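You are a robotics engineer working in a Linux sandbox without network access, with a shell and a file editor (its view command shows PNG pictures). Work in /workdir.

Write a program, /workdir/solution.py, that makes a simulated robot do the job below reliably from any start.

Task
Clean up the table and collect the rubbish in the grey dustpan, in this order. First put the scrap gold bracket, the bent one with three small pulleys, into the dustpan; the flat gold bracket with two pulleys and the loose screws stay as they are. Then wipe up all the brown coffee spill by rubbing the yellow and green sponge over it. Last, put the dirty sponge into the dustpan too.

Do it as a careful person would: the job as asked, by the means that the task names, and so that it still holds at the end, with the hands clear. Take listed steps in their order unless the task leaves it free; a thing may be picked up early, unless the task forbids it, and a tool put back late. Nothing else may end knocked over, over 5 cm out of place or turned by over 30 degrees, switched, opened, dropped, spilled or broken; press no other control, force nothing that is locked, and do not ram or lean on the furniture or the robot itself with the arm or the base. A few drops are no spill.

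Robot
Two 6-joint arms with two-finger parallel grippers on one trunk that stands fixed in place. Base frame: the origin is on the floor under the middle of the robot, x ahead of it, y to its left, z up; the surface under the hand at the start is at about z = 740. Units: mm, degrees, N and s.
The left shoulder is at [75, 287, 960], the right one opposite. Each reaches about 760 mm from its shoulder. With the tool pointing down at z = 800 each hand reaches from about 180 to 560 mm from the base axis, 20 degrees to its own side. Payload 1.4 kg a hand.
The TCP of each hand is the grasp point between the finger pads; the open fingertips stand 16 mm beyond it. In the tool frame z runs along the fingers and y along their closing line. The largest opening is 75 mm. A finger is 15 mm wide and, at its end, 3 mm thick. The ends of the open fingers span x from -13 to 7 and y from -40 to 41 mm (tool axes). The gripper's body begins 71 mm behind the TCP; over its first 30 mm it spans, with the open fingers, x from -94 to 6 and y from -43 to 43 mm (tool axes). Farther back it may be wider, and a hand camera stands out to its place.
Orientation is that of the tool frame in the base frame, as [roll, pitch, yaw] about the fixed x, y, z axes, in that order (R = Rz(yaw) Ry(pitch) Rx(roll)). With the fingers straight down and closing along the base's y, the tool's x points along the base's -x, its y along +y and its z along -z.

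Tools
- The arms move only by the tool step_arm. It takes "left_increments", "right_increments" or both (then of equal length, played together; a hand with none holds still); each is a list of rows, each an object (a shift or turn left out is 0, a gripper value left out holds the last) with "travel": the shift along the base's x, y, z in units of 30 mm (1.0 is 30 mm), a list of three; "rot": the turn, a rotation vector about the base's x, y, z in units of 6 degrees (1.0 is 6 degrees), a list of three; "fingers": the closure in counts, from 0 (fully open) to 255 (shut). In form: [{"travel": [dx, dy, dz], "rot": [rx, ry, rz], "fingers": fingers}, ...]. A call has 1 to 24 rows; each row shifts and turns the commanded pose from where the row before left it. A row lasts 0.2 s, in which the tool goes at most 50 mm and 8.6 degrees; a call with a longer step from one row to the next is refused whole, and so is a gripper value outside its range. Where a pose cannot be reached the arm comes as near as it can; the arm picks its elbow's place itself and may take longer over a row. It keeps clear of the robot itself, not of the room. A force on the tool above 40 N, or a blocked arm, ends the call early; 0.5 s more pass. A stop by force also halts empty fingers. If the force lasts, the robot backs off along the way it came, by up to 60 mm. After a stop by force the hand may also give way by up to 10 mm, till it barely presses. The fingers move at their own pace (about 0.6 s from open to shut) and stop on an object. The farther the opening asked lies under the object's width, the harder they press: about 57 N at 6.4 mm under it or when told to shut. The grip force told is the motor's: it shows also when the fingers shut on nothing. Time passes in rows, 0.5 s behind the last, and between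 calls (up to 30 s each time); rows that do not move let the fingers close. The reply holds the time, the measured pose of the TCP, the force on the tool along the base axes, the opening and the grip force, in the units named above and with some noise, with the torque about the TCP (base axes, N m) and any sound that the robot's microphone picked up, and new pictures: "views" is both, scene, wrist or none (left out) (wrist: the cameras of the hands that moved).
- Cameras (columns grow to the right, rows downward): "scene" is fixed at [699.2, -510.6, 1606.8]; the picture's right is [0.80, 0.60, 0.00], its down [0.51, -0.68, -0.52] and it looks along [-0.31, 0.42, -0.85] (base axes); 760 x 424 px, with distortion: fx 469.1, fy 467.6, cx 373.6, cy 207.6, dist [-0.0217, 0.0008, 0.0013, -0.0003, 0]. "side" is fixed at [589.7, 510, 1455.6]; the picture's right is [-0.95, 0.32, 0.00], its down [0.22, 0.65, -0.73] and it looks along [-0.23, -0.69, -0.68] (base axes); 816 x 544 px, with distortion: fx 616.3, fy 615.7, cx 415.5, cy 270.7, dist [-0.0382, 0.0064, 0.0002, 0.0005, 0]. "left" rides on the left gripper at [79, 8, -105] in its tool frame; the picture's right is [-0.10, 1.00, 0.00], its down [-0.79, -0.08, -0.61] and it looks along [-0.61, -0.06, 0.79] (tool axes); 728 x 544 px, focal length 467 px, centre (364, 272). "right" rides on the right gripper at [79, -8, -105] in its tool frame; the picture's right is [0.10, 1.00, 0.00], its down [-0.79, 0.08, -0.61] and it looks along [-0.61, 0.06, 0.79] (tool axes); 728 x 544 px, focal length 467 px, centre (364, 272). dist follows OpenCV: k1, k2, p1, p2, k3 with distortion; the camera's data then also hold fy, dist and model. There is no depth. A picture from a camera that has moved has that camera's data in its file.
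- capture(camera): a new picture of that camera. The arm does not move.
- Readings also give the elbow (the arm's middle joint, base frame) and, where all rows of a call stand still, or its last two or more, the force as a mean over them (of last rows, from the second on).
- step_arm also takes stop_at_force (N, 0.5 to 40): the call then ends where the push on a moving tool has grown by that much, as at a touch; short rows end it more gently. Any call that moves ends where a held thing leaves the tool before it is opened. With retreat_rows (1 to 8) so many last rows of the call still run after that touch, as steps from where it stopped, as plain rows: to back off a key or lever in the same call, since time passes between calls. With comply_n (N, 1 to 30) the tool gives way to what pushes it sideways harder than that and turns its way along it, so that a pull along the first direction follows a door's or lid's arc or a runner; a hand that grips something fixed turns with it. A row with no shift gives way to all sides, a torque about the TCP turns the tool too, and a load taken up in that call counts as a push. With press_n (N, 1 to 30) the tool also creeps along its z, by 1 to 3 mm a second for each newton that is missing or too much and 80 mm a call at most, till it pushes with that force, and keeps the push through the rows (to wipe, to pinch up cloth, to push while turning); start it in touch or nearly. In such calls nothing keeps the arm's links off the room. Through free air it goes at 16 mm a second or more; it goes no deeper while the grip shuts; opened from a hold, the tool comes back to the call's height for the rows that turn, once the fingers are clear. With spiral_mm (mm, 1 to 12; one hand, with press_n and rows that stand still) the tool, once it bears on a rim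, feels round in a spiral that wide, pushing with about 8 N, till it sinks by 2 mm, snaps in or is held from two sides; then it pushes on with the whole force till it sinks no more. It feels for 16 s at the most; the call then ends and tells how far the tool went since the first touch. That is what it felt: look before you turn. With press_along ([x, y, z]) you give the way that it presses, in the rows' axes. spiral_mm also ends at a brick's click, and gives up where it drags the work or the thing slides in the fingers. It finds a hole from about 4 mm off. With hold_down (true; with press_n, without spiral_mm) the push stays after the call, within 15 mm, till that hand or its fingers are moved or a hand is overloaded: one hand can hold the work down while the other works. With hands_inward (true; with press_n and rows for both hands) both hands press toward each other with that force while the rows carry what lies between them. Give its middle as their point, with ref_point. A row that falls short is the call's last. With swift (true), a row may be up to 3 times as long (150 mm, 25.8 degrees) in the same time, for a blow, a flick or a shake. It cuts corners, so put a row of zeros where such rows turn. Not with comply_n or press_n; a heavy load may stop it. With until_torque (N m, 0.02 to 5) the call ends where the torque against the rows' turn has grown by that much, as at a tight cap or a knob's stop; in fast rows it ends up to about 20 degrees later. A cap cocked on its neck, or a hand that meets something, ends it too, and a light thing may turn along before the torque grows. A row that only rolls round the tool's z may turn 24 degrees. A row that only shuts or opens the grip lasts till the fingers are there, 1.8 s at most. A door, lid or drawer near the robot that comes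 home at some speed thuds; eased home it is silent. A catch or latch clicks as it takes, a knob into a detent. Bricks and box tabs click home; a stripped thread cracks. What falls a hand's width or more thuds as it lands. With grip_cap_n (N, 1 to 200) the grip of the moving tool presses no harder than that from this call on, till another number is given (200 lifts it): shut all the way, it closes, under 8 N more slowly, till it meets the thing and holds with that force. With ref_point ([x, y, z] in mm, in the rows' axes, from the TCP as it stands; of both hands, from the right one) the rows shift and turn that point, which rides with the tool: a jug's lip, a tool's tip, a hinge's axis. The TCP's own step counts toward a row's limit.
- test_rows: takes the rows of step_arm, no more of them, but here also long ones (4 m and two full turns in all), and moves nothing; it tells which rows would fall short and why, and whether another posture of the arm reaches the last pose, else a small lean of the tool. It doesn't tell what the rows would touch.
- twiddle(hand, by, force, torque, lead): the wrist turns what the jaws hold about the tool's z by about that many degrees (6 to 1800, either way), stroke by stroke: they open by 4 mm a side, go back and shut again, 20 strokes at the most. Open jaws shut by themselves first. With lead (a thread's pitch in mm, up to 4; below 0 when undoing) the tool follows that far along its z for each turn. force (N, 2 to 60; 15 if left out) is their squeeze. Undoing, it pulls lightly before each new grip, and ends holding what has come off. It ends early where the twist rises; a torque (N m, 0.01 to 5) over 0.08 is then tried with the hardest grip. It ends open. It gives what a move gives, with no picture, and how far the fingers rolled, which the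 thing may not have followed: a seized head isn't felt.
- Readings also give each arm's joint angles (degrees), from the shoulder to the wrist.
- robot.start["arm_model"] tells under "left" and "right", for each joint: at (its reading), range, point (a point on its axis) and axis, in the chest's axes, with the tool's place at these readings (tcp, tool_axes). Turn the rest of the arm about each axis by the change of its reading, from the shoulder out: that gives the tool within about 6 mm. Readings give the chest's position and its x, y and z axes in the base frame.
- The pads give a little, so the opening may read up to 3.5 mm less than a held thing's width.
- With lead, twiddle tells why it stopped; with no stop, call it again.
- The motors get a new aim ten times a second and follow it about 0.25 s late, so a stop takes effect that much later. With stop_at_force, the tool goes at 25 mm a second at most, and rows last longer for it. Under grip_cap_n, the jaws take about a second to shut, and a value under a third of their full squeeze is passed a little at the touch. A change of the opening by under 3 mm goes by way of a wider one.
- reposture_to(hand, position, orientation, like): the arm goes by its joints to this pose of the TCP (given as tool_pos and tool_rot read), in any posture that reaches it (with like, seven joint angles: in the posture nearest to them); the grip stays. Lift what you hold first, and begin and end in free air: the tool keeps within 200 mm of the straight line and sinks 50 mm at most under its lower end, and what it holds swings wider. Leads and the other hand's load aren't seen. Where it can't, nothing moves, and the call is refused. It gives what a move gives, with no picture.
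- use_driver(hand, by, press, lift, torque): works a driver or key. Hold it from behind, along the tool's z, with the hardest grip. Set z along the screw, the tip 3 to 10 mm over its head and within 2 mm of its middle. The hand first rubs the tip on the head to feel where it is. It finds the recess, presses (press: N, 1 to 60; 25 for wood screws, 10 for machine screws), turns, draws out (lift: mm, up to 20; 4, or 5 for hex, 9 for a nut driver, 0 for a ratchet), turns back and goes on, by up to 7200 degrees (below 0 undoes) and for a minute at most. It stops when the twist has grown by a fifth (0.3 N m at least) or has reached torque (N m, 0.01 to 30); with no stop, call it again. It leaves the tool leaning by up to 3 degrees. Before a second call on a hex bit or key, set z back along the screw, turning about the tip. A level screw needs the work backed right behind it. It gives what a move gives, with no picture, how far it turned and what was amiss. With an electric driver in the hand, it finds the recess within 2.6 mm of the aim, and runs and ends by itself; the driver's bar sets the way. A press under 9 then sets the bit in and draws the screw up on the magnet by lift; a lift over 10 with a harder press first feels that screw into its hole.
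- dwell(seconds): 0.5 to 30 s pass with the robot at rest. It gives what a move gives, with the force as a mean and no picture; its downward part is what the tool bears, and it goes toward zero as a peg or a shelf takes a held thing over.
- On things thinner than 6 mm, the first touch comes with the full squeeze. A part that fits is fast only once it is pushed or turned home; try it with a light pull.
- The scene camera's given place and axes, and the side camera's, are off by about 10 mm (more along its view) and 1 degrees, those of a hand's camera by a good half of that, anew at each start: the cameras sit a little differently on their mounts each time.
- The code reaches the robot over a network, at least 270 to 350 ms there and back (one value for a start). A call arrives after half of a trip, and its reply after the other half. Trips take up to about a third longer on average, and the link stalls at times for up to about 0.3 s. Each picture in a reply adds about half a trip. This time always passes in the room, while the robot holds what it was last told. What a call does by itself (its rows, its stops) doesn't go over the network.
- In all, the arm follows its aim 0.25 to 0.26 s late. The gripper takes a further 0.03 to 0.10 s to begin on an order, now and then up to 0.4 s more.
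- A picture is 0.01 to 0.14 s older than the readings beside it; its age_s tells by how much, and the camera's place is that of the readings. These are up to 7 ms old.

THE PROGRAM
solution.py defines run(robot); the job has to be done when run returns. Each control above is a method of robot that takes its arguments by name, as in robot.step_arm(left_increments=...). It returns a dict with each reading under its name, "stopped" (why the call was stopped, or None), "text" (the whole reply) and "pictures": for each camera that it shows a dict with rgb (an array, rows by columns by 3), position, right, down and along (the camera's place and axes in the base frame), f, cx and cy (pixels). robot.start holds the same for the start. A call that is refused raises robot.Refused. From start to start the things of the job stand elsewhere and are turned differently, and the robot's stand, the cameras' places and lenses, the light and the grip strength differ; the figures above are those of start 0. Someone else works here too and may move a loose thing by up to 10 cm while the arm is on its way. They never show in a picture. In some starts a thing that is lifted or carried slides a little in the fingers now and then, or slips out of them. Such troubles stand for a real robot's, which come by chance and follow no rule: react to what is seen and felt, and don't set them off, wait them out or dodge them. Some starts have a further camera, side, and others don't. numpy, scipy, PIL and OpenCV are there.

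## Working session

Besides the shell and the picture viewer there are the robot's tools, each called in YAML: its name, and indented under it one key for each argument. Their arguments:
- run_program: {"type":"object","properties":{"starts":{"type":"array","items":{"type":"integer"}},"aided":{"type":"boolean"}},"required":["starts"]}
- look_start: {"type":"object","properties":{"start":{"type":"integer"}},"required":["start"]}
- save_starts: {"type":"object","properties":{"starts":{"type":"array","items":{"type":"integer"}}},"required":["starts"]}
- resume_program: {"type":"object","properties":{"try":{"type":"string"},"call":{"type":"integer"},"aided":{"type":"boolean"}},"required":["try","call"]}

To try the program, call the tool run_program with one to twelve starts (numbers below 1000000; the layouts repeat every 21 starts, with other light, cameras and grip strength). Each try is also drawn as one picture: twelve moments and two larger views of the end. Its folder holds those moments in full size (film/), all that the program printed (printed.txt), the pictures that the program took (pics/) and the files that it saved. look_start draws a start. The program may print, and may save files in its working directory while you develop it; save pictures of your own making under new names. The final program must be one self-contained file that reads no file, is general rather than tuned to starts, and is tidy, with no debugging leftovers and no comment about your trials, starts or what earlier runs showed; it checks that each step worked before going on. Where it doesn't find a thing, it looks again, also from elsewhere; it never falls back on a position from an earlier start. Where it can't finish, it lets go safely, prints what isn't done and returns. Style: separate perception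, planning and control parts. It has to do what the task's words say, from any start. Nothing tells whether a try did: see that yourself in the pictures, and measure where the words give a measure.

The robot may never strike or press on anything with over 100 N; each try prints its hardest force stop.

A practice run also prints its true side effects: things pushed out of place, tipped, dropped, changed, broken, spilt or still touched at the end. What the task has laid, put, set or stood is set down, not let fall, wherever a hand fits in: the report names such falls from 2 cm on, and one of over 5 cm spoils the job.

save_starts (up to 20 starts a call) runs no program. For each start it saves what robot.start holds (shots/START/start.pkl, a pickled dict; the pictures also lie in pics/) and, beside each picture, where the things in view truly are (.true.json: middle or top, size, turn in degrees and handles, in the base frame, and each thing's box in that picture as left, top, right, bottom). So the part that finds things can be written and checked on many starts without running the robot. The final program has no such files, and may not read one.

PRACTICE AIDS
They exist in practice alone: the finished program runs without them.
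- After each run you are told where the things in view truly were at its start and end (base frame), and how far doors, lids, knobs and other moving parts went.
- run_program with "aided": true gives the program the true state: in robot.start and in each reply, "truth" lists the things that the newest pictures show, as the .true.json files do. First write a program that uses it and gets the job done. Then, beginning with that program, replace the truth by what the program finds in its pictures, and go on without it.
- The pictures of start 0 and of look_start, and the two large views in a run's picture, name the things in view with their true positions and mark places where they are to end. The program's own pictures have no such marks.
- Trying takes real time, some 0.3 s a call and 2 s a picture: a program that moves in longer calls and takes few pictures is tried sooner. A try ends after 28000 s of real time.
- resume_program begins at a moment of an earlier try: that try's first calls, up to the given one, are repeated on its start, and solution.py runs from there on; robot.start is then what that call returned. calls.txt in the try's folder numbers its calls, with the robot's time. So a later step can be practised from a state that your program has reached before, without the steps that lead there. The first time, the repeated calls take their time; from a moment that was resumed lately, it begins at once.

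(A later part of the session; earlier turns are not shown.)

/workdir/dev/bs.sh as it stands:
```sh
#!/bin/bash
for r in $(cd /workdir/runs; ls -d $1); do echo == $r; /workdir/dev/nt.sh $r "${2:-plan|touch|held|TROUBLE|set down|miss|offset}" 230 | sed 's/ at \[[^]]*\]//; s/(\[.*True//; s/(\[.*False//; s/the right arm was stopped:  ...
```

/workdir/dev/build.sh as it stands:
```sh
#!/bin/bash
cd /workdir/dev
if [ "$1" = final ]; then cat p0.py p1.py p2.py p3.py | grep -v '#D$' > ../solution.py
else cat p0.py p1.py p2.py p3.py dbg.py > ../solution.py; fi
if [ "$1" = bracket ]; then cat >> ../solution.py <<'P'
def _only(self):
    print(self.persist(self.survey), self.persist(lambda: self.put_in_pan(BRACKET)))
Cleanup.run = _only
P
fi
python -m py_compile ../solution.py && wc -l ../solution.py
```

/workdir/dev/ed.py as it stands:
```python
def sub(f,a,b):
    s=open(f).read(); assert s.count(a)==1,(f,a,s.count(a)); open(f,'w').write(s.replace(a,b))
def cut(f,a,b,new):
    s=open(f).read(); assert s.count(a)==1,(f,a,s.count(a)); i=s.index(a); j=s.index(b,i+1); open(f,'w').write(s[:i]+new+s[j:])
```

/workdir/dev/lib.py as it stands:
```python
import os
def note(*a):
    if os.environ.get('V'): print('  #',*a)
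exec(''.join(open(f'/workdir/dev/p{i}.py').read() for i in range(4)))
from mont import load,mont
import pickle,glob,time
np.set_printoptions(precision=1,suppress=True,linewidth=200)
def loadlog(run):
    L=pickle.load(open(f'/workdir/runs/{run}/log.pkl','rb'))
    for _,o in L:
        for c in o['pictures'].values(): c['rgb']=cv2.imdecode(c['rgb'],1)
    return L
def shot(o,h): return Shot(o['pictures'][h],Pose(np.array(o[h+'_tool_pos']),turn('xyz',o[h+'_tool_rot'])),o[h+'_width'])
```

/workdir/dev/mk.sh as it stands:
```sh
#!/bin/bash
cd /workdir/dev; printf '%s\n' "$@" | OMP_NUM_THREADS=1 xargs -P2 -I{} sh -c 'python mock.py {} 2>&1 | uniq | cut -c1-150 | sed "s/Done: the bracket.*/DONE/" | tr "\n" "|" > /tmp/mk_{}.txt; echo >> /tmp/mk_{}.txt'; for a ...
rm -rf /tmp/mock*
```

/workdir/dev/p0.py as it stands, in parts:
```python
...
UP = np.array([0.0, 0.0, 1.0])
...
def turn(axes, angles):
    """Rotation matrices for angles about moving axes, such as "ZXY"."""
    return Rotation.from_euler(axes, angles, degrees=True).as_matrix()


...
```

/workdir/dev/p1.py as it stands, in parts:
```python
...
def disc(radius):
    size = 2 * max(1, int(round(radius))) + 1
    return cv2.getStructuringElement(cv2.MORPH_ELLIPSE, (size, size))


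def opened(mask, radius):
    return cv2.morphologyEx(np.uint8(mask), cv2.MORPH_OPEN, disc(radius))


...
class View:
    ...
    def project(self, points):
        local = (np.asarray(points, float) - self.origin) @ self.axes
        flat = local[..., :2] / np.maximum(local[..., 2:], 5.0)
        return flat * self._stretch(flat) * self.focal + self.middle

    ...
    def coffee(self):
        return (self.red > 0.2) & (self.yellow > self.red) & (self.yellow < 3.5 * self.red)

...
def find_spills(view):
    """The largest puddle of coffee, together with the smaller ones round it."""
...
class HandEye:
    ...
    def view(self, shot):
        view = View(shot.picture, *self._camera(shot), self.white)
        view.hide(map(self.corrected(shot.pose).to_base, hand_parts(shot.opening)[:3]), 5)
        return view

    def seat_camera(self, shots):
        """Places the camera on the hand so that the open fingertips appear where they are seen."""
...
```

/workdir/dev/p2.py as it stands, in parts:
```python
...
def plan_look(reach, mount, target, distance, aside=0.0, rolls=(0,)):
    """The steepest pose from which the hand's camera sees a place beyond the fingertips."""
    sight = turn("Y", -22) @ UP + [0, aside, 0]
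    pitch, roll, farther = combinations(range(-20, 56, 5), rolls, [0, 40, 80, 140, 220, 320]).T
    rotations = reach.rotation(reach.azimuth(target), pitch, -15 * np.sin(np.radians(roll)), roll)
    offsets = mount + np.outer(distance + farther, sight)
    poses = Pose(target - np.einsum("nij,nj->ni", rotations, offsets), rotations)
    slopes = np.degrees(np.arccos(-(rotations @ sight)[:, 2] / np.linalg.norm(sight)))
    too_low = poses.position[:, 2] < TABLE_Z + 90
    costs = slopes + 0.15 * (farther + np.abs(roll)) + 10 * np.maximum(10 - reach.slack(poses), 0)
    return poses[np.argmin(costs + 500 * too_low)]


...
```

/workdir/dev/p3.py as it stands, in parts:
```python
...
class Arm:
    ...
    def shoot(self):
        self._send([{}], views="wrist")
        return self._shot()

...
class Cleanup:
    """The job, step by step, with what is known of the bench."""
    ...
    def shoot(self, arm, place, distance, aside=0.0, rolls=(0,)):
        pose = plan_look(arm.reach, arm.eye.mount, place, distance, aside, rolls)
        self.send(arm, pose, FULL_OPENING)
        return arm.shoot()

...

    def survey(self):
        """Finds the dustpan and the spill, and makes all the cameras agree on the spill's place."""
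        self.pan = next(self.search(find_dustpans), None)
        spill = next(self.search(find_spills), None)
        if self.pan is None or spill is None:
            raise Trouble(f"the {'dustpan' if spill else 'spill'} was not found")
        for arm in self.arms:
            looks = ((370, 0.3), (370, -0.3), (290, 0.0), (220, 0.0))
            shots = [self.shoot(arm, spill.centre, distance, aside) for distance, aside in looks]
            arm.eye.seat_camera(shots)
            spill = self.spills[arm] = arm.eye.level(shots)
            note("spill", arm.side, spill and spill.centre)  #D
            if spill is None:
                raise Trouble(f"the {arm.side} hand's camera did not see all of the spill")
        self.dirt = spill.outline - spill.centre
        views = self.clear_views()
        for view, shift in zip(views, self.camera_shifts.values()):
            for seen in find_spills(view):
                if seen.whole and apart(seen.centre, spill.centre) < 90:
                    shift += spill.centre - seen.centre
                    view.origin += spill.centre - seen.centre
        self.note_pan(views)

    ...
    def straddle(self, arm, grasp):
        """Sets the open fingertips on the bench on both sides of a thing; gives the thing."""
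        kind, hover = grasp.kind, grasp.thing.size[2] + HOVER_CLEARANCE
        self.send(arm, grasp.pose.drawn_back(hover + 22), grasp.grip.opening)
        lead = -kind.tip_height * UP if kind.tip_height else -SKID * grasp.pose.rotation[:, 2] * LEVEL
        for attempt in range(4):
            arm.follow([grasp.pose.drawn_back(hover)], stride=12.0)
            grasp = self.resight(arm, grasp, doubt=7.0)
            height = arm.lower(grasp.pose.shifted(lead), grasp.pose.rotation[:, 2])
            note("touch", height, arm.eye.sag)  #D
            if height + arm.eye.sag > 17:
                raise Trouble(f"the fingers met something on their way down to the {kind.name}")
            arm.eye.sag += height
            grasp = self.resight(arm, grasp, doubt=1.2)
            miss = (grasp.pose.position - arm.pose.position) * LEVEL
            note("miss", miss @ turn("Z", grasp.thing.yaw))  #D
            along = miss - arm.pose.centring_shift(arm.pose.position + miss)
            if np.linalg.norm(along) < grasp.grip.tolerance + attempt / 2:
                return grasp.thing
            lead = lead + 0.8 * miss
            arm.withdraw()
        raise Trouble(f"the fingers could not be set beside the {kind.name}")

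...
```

run_program:
  starts: [52,53,54,55,56,57]

```text
start 52: the program ran to its end; ended at 305 s after 185 calls; force stops 0; side effects: none; picture: runs/022_start52/film.png
truly, at the start (base frame, mm): three pulley bracket middle [643.0, -216.0, 753.0], turned 153.0 degrees; dustpan middle [426.0, -273.0, 772.0], turned 91.0 degrees; sponge middle [466.0, 157.0, 756.0]; dial cord pulley middle [620.0, 72.0, 749.0], turned to -0.0 degrees (shut 0.0, open 360.0); two pulley bracket middle [630.0, 60.0, 746.0], turned -90.0 degrees; 13 mm flat washer middle [623.0, -21.0, 740.0], turned -39.0 degrees
truly, at the end (base frame, mm): three pulley bracket middle [463.0, -240.0, 757.0], turned -160.0 degrees; dustpan middle [430.0, -272.0, 772.0], turned 91.0 degrees; sponge middle [381.0, -232.0, 760.0]; dial cord pulley middle [463.0, -231.0, 760.0], turned to -879.3 degrees (shut 0.0, open 360.0); dial cord pulley middle [469.0, -239.0, 751.0], turned to -0.5 degrees (shut 0.0, open 360.0); dial cord pulley middle [484.0, -234.0, 748.0], turned to 35.7 degrees (shut 0.0, open 360.0); parts scale tare button middle [414.0, 595.0, 759.0], slid to -0.0 (shut 0.0, open 2.0); cross screwdriver middle [605.0, 310.0, 755.0], turned -82.0 degrees; sorting tray middle [628.0, -385.0, 750.0], turned -90.0 degrees; parts scale middle [500.0, 650.0, 749.0], turned -90.0 degrees
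truly, parts that move: dial cord pulley turns from 0 (shut) to 360 (open) degrees: -0 at the start, -0 to -0 on the way, -0 at the end; dial cord pulley turns from 0 (shut) to 360 (open) degrees: -0 at the start, -0 to -0 on the way, -0 at the end; dial cord pulley turns from 0 (shut) to 360 (open) degrees: -0 at the start, -0 to -0 on the way, -0 at the end; dial cord pulley turns from 0 (shut) to 360 (open) degrees: -0 at the start, -0 to -0 on the way, -0 at the end; parts scale tare button slides from 0 (shut) to 2 (open) mm: -0 at the start, -0 to -0 on the way, -0 at the end; dial cord pulley turns from 0 (shut) to 360 (open) degrees: -0 at the start, -0 to -0 on the way, -0 at the end; dial cord pulley turns from 0 (shut) to 360 (open) degrees: 0 at the start, 0 to 0 on the way, 0 at the end; dial cord pulley turns from 0 (shut) to 360 (open) degrees: 51.1 at the start, 51 to 51.1 on the way, 51 at the end
Done: the bracket and the sponge lie in the dustpan and the coffee is wiped up.

start 53: the program ran to its end; ended at 307 s after 185 calls; force stops 0; side effects: none; picture: runs/022_start53/film.png
truly, at the start (base frame, mm): three pulley bracket middle [538.0, -91.0, 753.0], turned -156.0 degrees; dustpan middle [373.0, -377.0, 772.0], turned 83.0 degrees; sponge middle [406.0, 307.0, 756.0]; 7 mm pan head screw middle [542.0, 27.0, 742.0], turned -39.0 degrees; 8 mm pan head screw middle [556.0, 53.0, 746.0], turned 52.0 degrees; dial cord pulley middle [570.0, 122.0, 749.0], turned to -0.0 degrees (shut 0.0, open 360.0); dial cord pulley middle [537.0, -82.0, 756.0], turned to -0.0 degrees (shut 0.0, open 360.0); two pulley bracket middle [579.0, 110.0, 746.0], turned -90.0 degrees; dial pointer carriage middle [588.0, 79.0,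 747.0], turned -86.0 degrees; 13 mm flat washer middle [573.0, 29.0, 740.0], turned -39.0 degrees; dial cord pulley middle [599.0, 101.0, 749.0], turned to -0.0 degrees (shut 0.0, open 360.0); dial cord pulley middle [558.0, -84.0, 744.0], turned to 0.0 degrees (shut 0.0, open 360.0); 12.8 mm crowned washer middle [611.0, 48.0, 740.0], turned -73.0 degrees; snapped dial cord middle [597.0, -46.0, 751.0]; 12.8 mm crowned washer middle [614.0, -4.0, 740.0], turned -56.0 degrees; 12.4 mm flat washer middle [633.0, 43.0, 740.0], turned -90.0 degrees
truly, at the end (base frame, mm): three pulley bracket middle [319.0, -348.0, 757.0], turned -174.0 degrees; dustpan middle [373.0, -377.0, 772.0], turned 83.0 degrees; sponge middle [424.0, -358.0, 760.0]; dial cord pulley middle [322.0, -340.0, 760.0], turned to 11.5 degrees (shut 0.0, open 360.0); dial cord pulley middle [325.0, -349.0, 751.0], turned to -0.0 degrees (shut 0.0, open 360.0); dial cord pulley middle [341.0, -348.0, 748.0], turned to 0.0 degrees (shut 0.0, open 360.0); cross screwdriver middle [555.0, 360.0, 755.0], turned -82.0 degrees; sorting tray middle [578.0, -335.0, 750.0], turned -90.0 degrees; pliers middle [622.0, 403.0, 748.0], turned 105.0 degrees; dial cord pulley middle [570.0, 122.0, 749.0], turned to -0.0 degrees (shut 0.0, open 360.0); receiver power button middle [652.0, 455.0, 790.0], slid to -0.0 (shut 0.0, open 2.0); two pulley bracket middle [579.0, 110.0, 746.0], turned -90.0 degrees; receiver band knob middle [688.0, 346.0, 790.0], turned to 0.0 degrees (shut 0.0, open 120.0); 5 mm pan head screw middle [554.0, 59.0, 742.0], turned -162.0 degrees; 7 mm pan head screw middle [549.0, 53.0, 742.0], turned 179.0 degrees; dial cord pulley middle [599.0, 101.0, 749.0], turned to -0.0 degrees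 (shut 0.0, open 360.0)
truly, parts that move: dial cord pulley turns from 0 (shut) to 360 (open) degrees: -0 at the start, -0 to -0 on the way, -0 at the end; dial cord pulley turns from 0 (shut) to 360 (open) degrees: -0 at the start, -0 to -0 on the way, -0 at the end; dial cord pulley turns from 0 (shut) to 360 (open) degrees: -0 at the start, -0 to -0 on the way, -0 at the end; dial cord pulley turns from 0 (shut) to 360 (open) degrees: 0 at the start, 0 to 0 on the way, 0 at the end; dial cord pulley turns from 0 (shut) to 360 (open) degrees: -0 at the start, -0 to 11.5 on the way, -0 at the end; receiver power button slides from 0 (shut) to 2 (open) mm: -0 at the start, -0 to -0 on the way, -0 at the end; receiver band knob turns from 0 (shut) to 120 (open) degrees: 0 at the start, 0 to 0 on the way, 0 at the end; dial cord pulley turns from 0 (shut) to 360 (open) degrees: -0 at the start, -0 to -0 on the way, -0 at the end
Done: the bracket and the sponge lie in the dustpan and the coffee is wiped up.

start 54: the program ran to its end; ended at 311 s after 188 calls; force stops 0; side effects: none; picture: runs/022_start54/film.png
truly, at the start (base frame, mm): three pulley bracket middle [613.0, -81.0, 753.0], turned -81.0 degrees; dustpan middle [409.0, -422.0, 772.0], turned 89.0 degrees; sponge middle [468.0, 269.0, 756.0]; dial cord pulley middle [604.0, -79.0, 756.0], turned to -0.0 degrees (shut 0.0, open 360.0); dial cord pulley middle [613.0, -75.0, 747.0], turned to -0.0 degrees (shut 0.0, open 360.0); dial cord pulley middle [611.0, -60.0, 744.0], turned to 0.0 degrees (shut 0.0, open 360.0); sorting tray middle [628.0, -285.0, 750.0], turned -90.0 degrees; dial cord pulley middle [620.0, 172.0, 749.0], turned to -0.0 degrees (shut 0.0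, open 360.0)
truly, at the end (base frame, mm): three pulley bracket middle [472.0, -375.0, 757.0], turned -130.0 degrees; dustpan middle [410.0, -422.0, 772.0], turned 89.0 degrees; sponge middle [375.0, -385.0, 760.0]; dial cord pulley middle [467.0, -368.0, 760.0], turned to 47.2 degrees (shut 0.0, open 360.0); dial cord pulley middle [487.0, -360.0, 748.0], turned to -1.9 degrees (shut 0.0, open 360.0); cross screwdriver middle [605.0, 410.0, 755.0], turned -82.0 degrees; sorting tray middle [628.0, -285.0, 750.0], turned -90.0 degrees; dial cord pulley middle [620.0, 172.0, 749.0], turned to -0.0 degrees (shut 0.0, open 360.0); parts scale tare button middle [414.0, 695.0, 759.0], slid to -0.0 (shut 0.0, open 2.0); two pulley bracket middle [630.0, 160.0, 746.0], turned -90.0 degrees
truly, parts that move: dial cord pulley turns from 0 (shut) to 360 (open) degrees: -0 at the start, -0 to -0 on the way, -0 at the end; dial cord pulley turns from 0 (shut) to 360 (open) degrees: -0 at the start, -0 to -0 on the way, -0 at the end; dial cord pulley turns from 0 (shut) to 360 (open) degrees: 0 at the start, 0 to 0 on the way, 0 at the end; dial cord pulley turns from 0 (shut) to 360 (open) degrees: -0 at the start, -0 to -0 on the way, -0 at the end; dial cord pulley turns from 0 (shut) to 360 (open) degrees: -0 at the start, -0 to -0 on the way, -0 at the end; dial cord pulley turns from 0 (shut) to 360 (open) degrees: -0 at the start, -0 to 47.2 on the way, -0 at the end; parts scale tare button slides from 0 (shut) to 2 (open) mm: -0 at the start, -0 to -0 on the way, -0 at the end; dial cord pulley turns from 0 (shut) to 360 (open) degrees: 54.8 at the start, 54.3 to 54.8 on the way, 54.3 at the end
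Done: the bracket and the sponge lie in the dustpan and the coffee is wiped up.

start 55: the program ran to its end; ended at 310 s after 183 calls; force stops 0; side effects: none; picture: runs/022_start55/film.png
truly, at the start (base frame, mm): three pulley bracket middle [604.0, -140.0, 753.0], turned 94.0 degrees; dustpan middle [445.0, -232.0, 772.0], turned -90.0 degrees; sponge middle [428.0, 301.0, 756.0]; dial cord pulley middle [620.0, 122.0, 749.0], turned to -0.0 degrees (shut 0.0, open 360.0); two pulley bracket middle [630.0, 110.0, 746.0], turned -90.0 degrees; 13 mm flat washer middle [623.0, 29.0, 740.0], turned -39.0 degrees; dial pointer carriage middle [638.0, 79.0, 747.0], turned -86.0 degrees; dial cord pulley middle [650.0, 101.0, 749.0], turned to -0.0 degrees (shut 0.0, open 360.0); 12.8 mm crowned washer middle [661.0, 48.0, 740.0], turned -73.0 degrees
truly, at the end (base frame, mm): three pulley bracket middle [513.0, -259.0, 757.0], turned 132.0 degrees; dustpan middle [447.0, -232.0, 772.0], turned -90.0 degrees; sponge middle [436.0, -267.0, 760.0]; dial cord pulley middle [521.0, -256.0, 760.0], turned to -1.5 degrees (shut 0.0, open 360.0); dial cord pulley middle [526.0, -276.0, 748.0], turned to 0.7 degrees (shut 0.0, open 360.0); cross screwdriver middle [605.0, 360.0, 755.0], turned -82.0 degrees; parts scale tare button middle [414.0, 645.0, 759.0], slid to -0.0 (shut 0.0, open 2.0); sorting tray middle [628.0, -335.0, 750.0], turned -90.0 degrees
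truly, parts that move: dial cord pulley turns from 0 (shut) to 360 (open) degrees: -0 at the start, -0 to -0 on the way, -0 at the end; dial cord pulley turns from 0 (shut) to 360 (open) degrees: -0 at the start, -0 to -0 on the way, -0 at the end; dial cord pulley turns from 0 (shut) to 360 (open) degrees: 0 at the start, 0 to 0 on the way, 0 at the end; dial cord pulley turns from 0 (shut) to 360 (open) degrees: -0 at the start, -0 to -0 on the way, -0 at the end; dial cord pulley turns from 0 (shut) to 360 (open) degrees: -0 at the start, -0 to -0 on the way, -0 at the end; dial cord pulley turns from 0 (shut) to 360 (open) degrees: -0 at the start, -0 to -0 on the way, -0 at the end; parts scale tare button slides from 0 (shut) to 2 (open) mm: -0 at the start, -0 to -0 on the way, -0 at the end; dial cord pulley turns from 0 (shut) to 360 (open) degrees: -1.5 at the start, -1.5 to -1.5 on the way, -1.5 at the end
Done: the bracket and the sponge lie in the dustpan and the coffee is wiped up.

start 56: the program ran to its end; ended at 357 s after 225 calls; force stops 0; side effects: none; picture: runs/022_start56/film.png
truly, at the start (base frame, mm): three pulley bracket middle [614.0, -187.0, 753.0], turned -80.0 degrees; dustpan middle [445.0, -282.0, 772.0], turned -90.0 degrees; sponge middle [467.0, 212.0, 756.0]; dial cord pulley middle [605.0, -186.0, 756.0], turned to -0.0 degrees (shut 0.0, open 360.0); dial cord pulley middle [612.0, -166.0, 744.0], turned to 0.0 degrees (shut 0.0, open 360.0); 8 mm pan head screw middle [606.0, 3.0, 746.0], turned 52.0 degrees; 12.2 mm crowned washer middle [607.0, 2.0, 743.0], turned -19.0 degrees; dial cord pulley middle [620.0, 72.0, 749.0], turned to -0.0 degrees (shut 0.0, open 360.0); 7 mm pan head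 screw middle [604.0, -14.0, 742.0], turned 114.0 degrees; sorting tray middle [628.0, -385.0, 750.0], turned -90.0 degrees; two pulley bracket middle [630.0, 60.0, 746.0], turned -90.0 degrees; snapped dial cord middle [647.0, -96.0, 751.0]
truly, at the end (base frame, mm): three pulley bracket middle [499.0, -311.0, 757.0], turned -108.0 degrees; dustpan middle [445.0, -282.0, 772.0], turned -90.0 degrees; sponge middle [402.0, -316.0, 760.0]; dial cord pulley middle [492.0, -305.0, 760.0], turned to 38.4 degrees (shut 0.0, open 360.0); dial cord pulley middle [502.0, -306.0, 751.0], turned to 0.1 degrees (shut 0.0, open 360.0); dial cord pulley middle [507.0, -291.0, 748.0], turned to -0.5 degrees (shut 0.0, open 360.0); cross screwdriver middle [605.0, 310.0, 755.0], turned -82.0 degrees; sorting tray middle [628.0, -385.0, 750.0], turned -90.0 degrees; parts scale middle [500.0, 650.0, 749.0], turned -90.0 degrees
truly, parts that move: dial cord pulley turns from 0 (shut) to 360 (open) degrees: -0 at the start, -0 to 0.1 on the way, 0.1 at the end; dial cord pulley turns from 0 (shut) to 360 (open) degrees: 0 at the start, -0.1 to 0 on the way, -0.1 at the end; dial cord pulley turns from 0 (shut) to 360 (open) degrees: -0 at the start, -0 to -0 on the way, -0 at the end; dial cord pulley turns from 0 (shut) to 360 (open) degrees: -0 at the start, -0 to -0 on the way, -0 at the end; dial cord pulley turns from 0 (shut) to 360 (open) degrees: -0 at the start, -0 to -0 on the way, -0 at the end; dial cord pulley turns from 0 (shut) to 360 (open) degrees: -0 at the start, -0 to -0 on the way, 0 at the end; parts scale tare button slides from 0 (shut) to 2 (open) mm: -0 at the start, -0 to -0 on the way, -0 at the end; dial cord pulley turns from 0 (shut) to 360 (open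) degrees: 6.4 at the start, 6.4 to 7 on the way, 7 at the end
Done: the bracket and the sponge lie in the dustpan and the coffee is wiped up.

start 57: the program ran to its end; ended at 111 s after 67 calls; force stops 0; side effects: dust sponge was laid on the spill, not wiped over it; picture: runs/022_start57/film.png
truly, at the start (base frame, mm): three pulley bracket middle [568.0, -143.0, 753.0], turned -123.0 degrees; dustpan middle [373.0, -339.0, 772.0], turned 98.0 degrees; sponge middle [480.0, 141.0, 756.0]; dial cord pulley middle [570.0, 122.0, 749.0], turned to -0.0 degrees (shut 0.0, open 360.0); two pulley bracket middle [580.0, 110.0, 746.0], turned -90.0 degrees; dial pointer carriage middle [588.0, 79.0, 747.0], turned -86.0 degrees; dial cord pulley middle [600.0, 101.0, 749.0], turned to -0.0 degrees (shut 0.0, open 360.0); 12.8 mm crowned washer middle [611.0, 48.0, 740.0], turned -73.0 degrees; snapped dial cord middle [597.0, -46.0, 751.0]; pulled tuning knob middle [580.0, -600.0, 749.0], turned -90.0 degrees; 12.8 mm crowned washer middle [614.0, -4.0, 740.0], turned -56.0 degrees; dial cord pulley middle [563.0, -136.0, 756.0], turned to -0.0 degrees (shut 0.0, open 360.0); dial cord spring middle [614.0, -27.0, 742.0], turned -19.0 degrees; pulled tone knob middle [565.0, -655.0, 749.0], turned -10.0 degrees; 12.4 mm flat washer middle [633.0, 43.0, 740.0], turned -90.0 degrees
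truly, at the end (base frame, mm): three pulley bracket middle [568.0, -143.0, 753.0], turned -123.0 degrees; dustpan middle [373.0, -339.0, 772.0], turned 98.0 degrees; sponge middle [480.0, 141.0, 756.0]; cross screwdriver middle [555.0, 360.0, 755.0], turned -82.0 degrees; sorting tray middle [578.0, -335.0, 750.0], turned -90.0 degrees; parts scale tare button middle [364.0, 645.0, 759.0], slid to -0.0 (shut 0.0, open 2.0); dial cord pulley middle [563.0, -136.0, 756.0], turned to -0.0 degrees (shut 0.0, open 360.0); dial cord pulley middle [570.0, 122.0, 749.0], turned to -0.0 degrees (shut 0.0, open 360.0); pliers middle [622.0, 403.0, 748.0], turned 105.0 degrees; dial cord pulley middle [581.0, -126.0, 744.0], turned to 0.0 degrees (shut 0.0, open 360.0); receiver power button middle [652.0, 455.0, 790.0], slid to -0.0 (shut 0.0, open 2.0); two pulley bracket middle [580.0, 110.0, 746.0], turned -90.0 degrees; receiver band knob middle [688.0, 346.0, 790.0], turned to 0.0 degrees (shut 0.0, open 120.0); dial cord pulley middle [600.0, 101.0, 749.0], turned to -0.0 degrees (shut 0.0, open 360.0)
truly, parts that move: dial cord pulley turns from 0 (shut) to 360 (open) degrees: -0 at the start, -0 to -0 on the way, -0 at the end; dial cord pulley turns from 0 (shut) to 360 (open) degrees: -0 at the start, -0 to -0 on the way, -0 at the end; dial cord pulley turns from 0 (shut) to 360 (open) degrees: -0 at the start, -0 to -0 on the way, -0 at the end; dial cord pulley turns from 0 (shut) to 360 (open) degrees: 0 at the start, 0 to 0 on the way, 0 at the end; dial cord pulley turns from 0 (shut) to 360 (open) degrees: -0 at the start, -0 to -0 on the way, -0 at the end; parts scale tare button slides from 0 (shut) to 2 (open) mm: -0 at the start, -0 to -0 on the way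, -0 at the end; receiver power button slides from 0 (shut) to 2 (open) mm: -0 at the start, -0 to -0 on the way, -0 at the end; receiver band knob turns from 0 (shut) to 120 (open) degrees: 0 at the start, 0 to 0 on the way, 0 at the end
TROUBLE the left hand's camera did not see all of the spill
TROUBLE the left hand's camera did not see all of the spill
TROUBLE the left hand's camera did not see all of the spill
TROUBLE the left hand's camera did not see all of the spill
TROUBLE the left hand's camera did not see all of the spill
TROUBLE the left hand's camera did not see all of the spill
Not done: survey the bench; put the bent bracket into the dustpan; wipe up the coffee; put the sponge into the dustpan (the left hand's camera did not see all of the spill).
final look KeyError(<<run_path>.Arm object at 0x7fe973b87390>)
```

```bash
cd /workdir/dev && grep -E '^#' ../runs/022_start57/trace.txt | head -12 | cut -c1-160; cat > s1.py <<'E'
from lib import *
import sys
L=loadlog(sys.argv[1]); h=sys.argv[2]
class R: start=L[0][1]
J=Cleanup(R); arm=J.arms[h=='right']
S=[shot(o,h) for k,o in L[1:] if h in o['pictures']][:4]
arm.eye.seat_camera(S); ims=[]
for s in S:
    v=arm.eye.view(s); im=s.picture['rgb'].copy(); im[cv2.morphologyEx(v.visible,cv2.MORPH_GRADIENT,disc(1))>0]=(0,90,255)
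    im[cv2.morphologyEx(opened(v.coffee(),1),cv2.MORPH_GRADIENT,disc(1))>0]=(0,255,0)
    for sp in find_spills(v): print(sp.centre,sp.whole); cv2.polylines(im,[np.int32(v.project(sp.outline))],True,(255,0,0))
    ims.append(im)
cv2.imwrite('pics/a.png',cv2.resize(np.vstack([np.hstack(ims[:2]),np.hstack(ims[2:])])[...,::-1],None,fx=.8,fy=.8))
E
python s1.py 022_start57 left
```

```text
# pan [ 361.  -337.8  740. ] 98.25 8778 0.83 1.41
# tips [[230.4 220.5]
# mount [ 1.4  1.2 -5.5]
# spill left None
# TROUBLE the left hand's camera did not see all of the spill
# pan [ 359.9 -333.1  740. ] 98.72 5199 0.8 1.2
# pan [ 384.4 -336.2  740. ] 97.81 8777 0.89 1.41
# tips [[230.5 220.5]
# mount [ 0. -0. -0.]
# spill left None
# TROUBLE the left hand's camera did not see all of the spill
# pan [ 360.1 -333.3  740. ] 98.94 5083 0.8 1.2
[424.2  -7.8 740. ] False
[434.8  10.7 740. ] False
[420.5   0.7 740. ] True
[413.9   0.2 740. ] True
```

View /workdir/dev/pics/a.png

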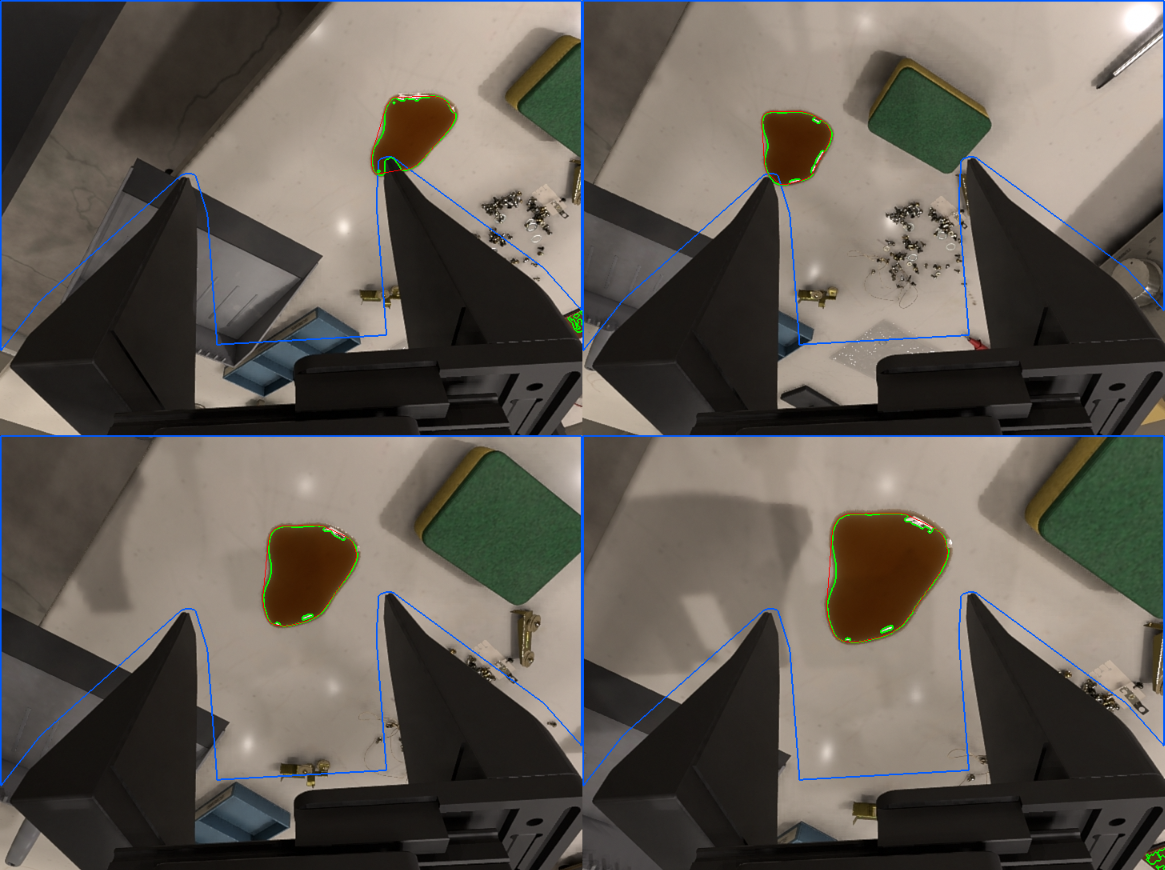

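```bash
cd /workdir/dev && python - <<'E'
from ed import *
sub('p2.py','sight = turn("Y", -22) @ UP + [0, aside, 0]','sight = turn("Y", -22 + 14 * abs(aside)) @ UP + [0, aside, 0]')
sub('p3.py','''    def survey(self):
''','''    def shoot_spill(self, arm, spill, distance, aside):
        """A shot of the spill, aimed anew if the fingers or the picture's edge cut it off."""
        for _ in range(3):
            shot = self.shoot(arm, spill.centre, distance, aside)
            spill = next(iter(find_spills(arm.eye.view(shot))), None)
            if spill is None or spill.whole:
                break
            distance += 20
        return shot

    def survey(self):
''')
sub('p3.py','shots = [self.shoot(arm, spill.centre, distance, aside) for distance, aside in looks]','shots = [self.shoot_spill(arm, spill, *look) for look in looks]')
E
./bs.sh '022*' 'plan|touch|held|TROUBLE|set down|miss|DOUBT|stains|tilt' | sed 's/posture \[[^]]*\]//g; s/ slack [0-9.]*//g; s/tilt \(\[[^]]*\]\) \[[^]]*\]/tilt \1/g' | head -10; python mm.py 5 0.42 '022_start5[2-6]/*final*' '022_start5[2-6]/*stains*'
```

```text
== 022_start52
[492.6 tilt [-1.5 0.2 3.2]|[471.1 tilt [0.6 -2.1 -2]|27 plan right open 56.0 cost 21.15  zxy [-19.7 0 -35]|40 touch 6.03 -12.65|41 miss [3.7 -0.2 0]|45 held 0.39 w 14.0|45 plan right open 56.0 cost 3.47  zxy [10.4 0.2 -36.1]|47 held 0.40 w 14.0|58 set down 2.1|71 plan left sponge open 75.0 cost 8.12  zxy [-66.5 0 -18]|84 touch -1.68 0.0|85 miss [-3.2 -2.4 0]|91 sponge held 1.00 w 36.9|93 sponge held 1.00 w 36.9|101 rub touch -0.4|120 plan left sponge open 75.0 cost 0.02  zxy [-21.7 -0.4 -17.6]|122 sponge held 1.00 w 36.9|124 stains 0 1.0|124 plan left sponge open 75.0 cost 0.03  zxy [-36.7 -0.4 -17.6]|127 sponge held 1.00 w 36.9|136 set down -3.7|143 plan right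 sponge open 75.0 cost 22.0  zxy [-36.3 0 -18]|155 touch 6.72 -7.5|156 miss [5.9 -1.4 0]|162 sponge held 1.00 w 36.4|162 plan right sponge open 75.0 cost 18.63  zxy [83.8 -0.5 -17.7]|164 sponge held 1.00 w 36.4|176 set down -5.9|185 final stains 0 1.0|
== 022_start53
[479.9 tilt [-1.8 2.2 4.4]|[462 tilt [0.4 -2 2.7]|27 plan right open 56.0 cost 10.75  zxy [8.1 0 -15]|39 touch 5.37 -7.63|40 miss [-1.4 1.6 0]|44 held 0.24 w 26.4|44 plan right open 56.0 cost 3.42  zxy [-6.8 0.4 -15.4]|46 held 0.24 w 26.4|55 set down 2.6|65 plan left sponge open 75.0 cost 3.02  zxy [7.7 0 -6]|78 touch -0.74 0.0|79 miss [1.9 -0.1 0]|86 sponge held 1.00 w 36.5|88 sponge held 1.00 w 36.5|97 rub touch -2.3|116 plan left sponge open 75.0 cost 0.0  zxy [-22.1 0.1 -5.8]|118 sponge held 1.00 w 36.8|125 stains 0 1.0|125 plan left sponge open 75.0 cost 0.0  zxy [-37.1 0.1 -5.8]|128 sponge held 1.00 w 36.8|137 set down -3.2|144 plan right sponge open 75.0 cost 9.31  zxy [142.3 0 -6]|157 touch 3.18 -3.12|158 miss [1 -0.4 0]|164 sponge held 1.00 w 37.4|164 plan right sponge open 75.0 cost 8.96  zxy [-7.8 0.8 -5.9]|166 sponge held 1.00 w 37.4|177 set down -4.7|185 final stains 0 1.0|
== 022_start54
[528.7 tilt [0.5 -0.9 -1.3]|[507.1 tilt [2 1.2 -3.4]|28 plan right open 56.0 cost 23.0  zxy [57.4 -8 -30]|41 touch 4.47 -6.07|42 miss [-1.1 -2.4 0]|46 held 0.25 w 25.7|46 plan right open 56.0 cost 2.08  zxy [27.2 -9.1 -31.3]|48 held 0.26 w 25.7|57 set down 1.1|69 plan left sponge open 75.0 cost 1.54  zxy [4.3 0 -12]|82 touch -2.01 0.0|83 miss [4.9 1.2 0]|89 sponge held 1.00 w 36.6|91 sponge held 1.00 w 36.6|100 rub touch -1.8|119 plan left sponge open 75.0 cost 0.0  zxy [-10.7 -0.3 -11.5]|121 sponge held 1.00 w 36.7|123 stains 0 1.0|123 plan left sponge open 75.0 cost 0.84  zxy [19.3 -0.3 -11.5]|126 sponge held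 1.00 w 36.7|136 set down -4.3|144 plan right sponge open 75.0 cost 13.62  zxy [16.2 0 -18]|157 touch 4.01 -2.9|158 miss [-2.9 0.2 0]|164 sponge held 1.00 w 36.0|164 plan right sponge open 75.0 cost 12.05  zxy [-88.8 -0.2 -17.3]|166 sponge held 1.00 w 36.0|179 set down -9.4|188 final stains 0 1.0|
== 022_start55
[486.9 tilt [-2.1 2.7 0.9]|[466 tilt [-0.6 -0.8 0.3]|27 plan right open 40.0 cost 17.26  zxy [76.2 -21 -12]|39 touch 4.61 -3.22|40 miss [1.3 -1.1 0]|44 held 0.25 w 10.4|44 plan right open 40.0 cost 8.01  zxy [106 -21.8 -12.5]|46 held 0.24 w 10.4|56 set down 0.8|68 plan left sponge open 75.0 cost 10.8  zxy [32.7 0 -18]|81 touch 0.82 0.0|82 miss [-0.8 -1.6 0]|87 sponge held 1.00 w 36.8|90 sponge held 1.00 w 36.8|98 rub touch 0.8|117 plan left sponge open 75.0 cost 0.07  zxy [-12.3 0.4 -17.7]|119 sponge held 1.00 w 37.1|121 stains 0 1.0|121 plan left sponge open 75.0 cost 0.52  zxy [-12.3 0.4 -17.7]|124 sponge held 1.00 w 37.1|132 set down 0.4|140 plan right sponge open 75.0 cost 6.89  zxy [-13.9 -0 -18]|153 touch 1.57 1.75|154 miss [0.2 -0.9 0]|160 sponge held 1.00 w 36.6|160 plan right sponge open 75.0 cost 5.74  zxy [1.6 -0.4 -17.9]|162 sponge held 1.00 w 36.6|175 set down -9.5|183 final stains 0 1.0|
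== 022_start56
[502.7 tilt [-2.1 2.9 3.9]|[489.9 tilt [0.1 1.2 -0.5]|27 plan right open 56.0 cost 20.79  zxy [70.2 -8 -30]|39 touch 1.8 0.9|40 miss [-7.2 -0.3 0]|51 touch 2.71 -0.01|52 miss [7.1 -6.2 0]|63 touch 1.52 1.27|64 miss [-9.8 7.1 0]|75 touch 1.14 1.96|76 miss [1.1 -0.8 0]|80 held 0.27 w 25.8|80 plan right open 56.0 cost 2.74  zxy [54.1 -9 -30.7]|82 held 0.27 w 25.8|91 set down 2.6|103 plan left sponge open 75.0 cost 17.02  zxy [62.1 0 -24]|116 touch 3.74 0.0|117 miss [-0.9 -0.9 0]|122 sponge held 0.99 w 36.3|125 sponge held 0.99 w 36.3|135 rub touch 2.1|154 plan left sponge open 75.0 cost 0.02  zxy [-28.2 0.7 -23.9]|156 sponge held 0.99 w 36.3|158 stains 0 1.0|158 plan left sponge open 75.0 cost 4.22  zxy [-13.2 0.7 -23.9]|161 sponge held 0.99 w 36.3|171 set down -1.6|178 plan right sponge open 75.0 cost 10.16  zxy [-15.4 0 -18]|191 touch 1.47 2.85|192 miss [2.5 3.2 0]|202 sponge held 1.00 w 37.0|202 plan right sponge open 75.0 cost 9.0  zxy [-89.9 -0.9 -17.3]|204 sponge held 1.00 w 37.0|217 set down -5.9|225 final stains 0 1.0|
```

View /workdir/dev/pics/a.png

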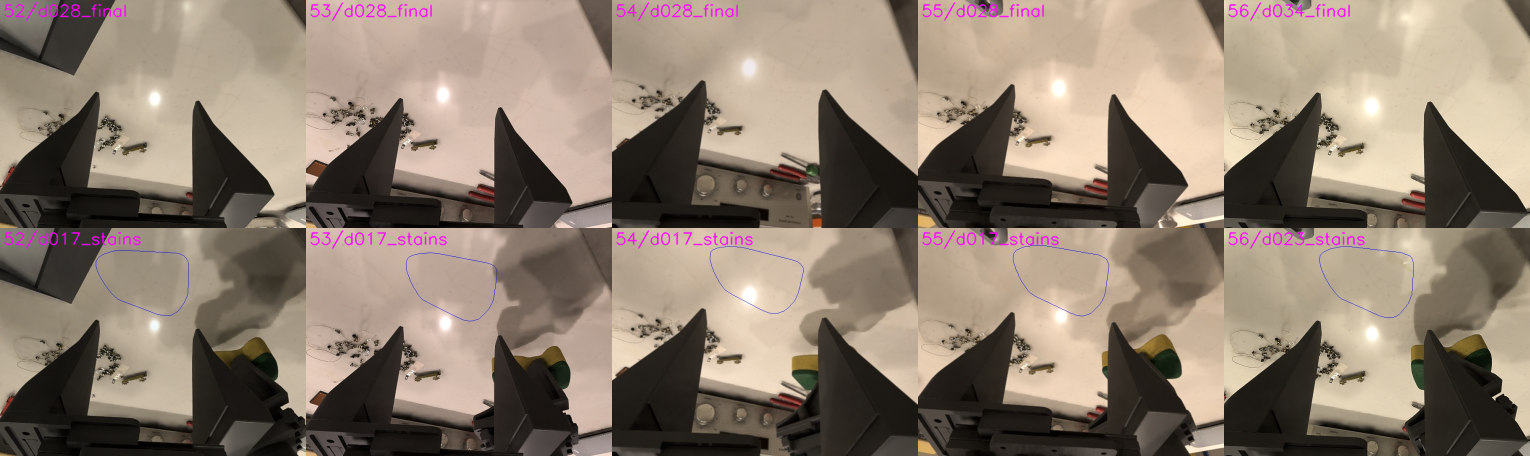

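```bash
cd /workdir/dev && python - <<'E'
from ed import *
sub('p3.py','lead = lead + 0.8 * miss','lead = lead + miss / 2')
E
./build.sh && ./mk.sh 15
```

```text
1685 ../solution.py
== 15|DONE|  calls 187 dirt 0 {'B': ([ 43., -57.]), 'S': ([45., 38.])} fall {'B': 5, 'S': 5} panhits 0 unused set() 10s|
```

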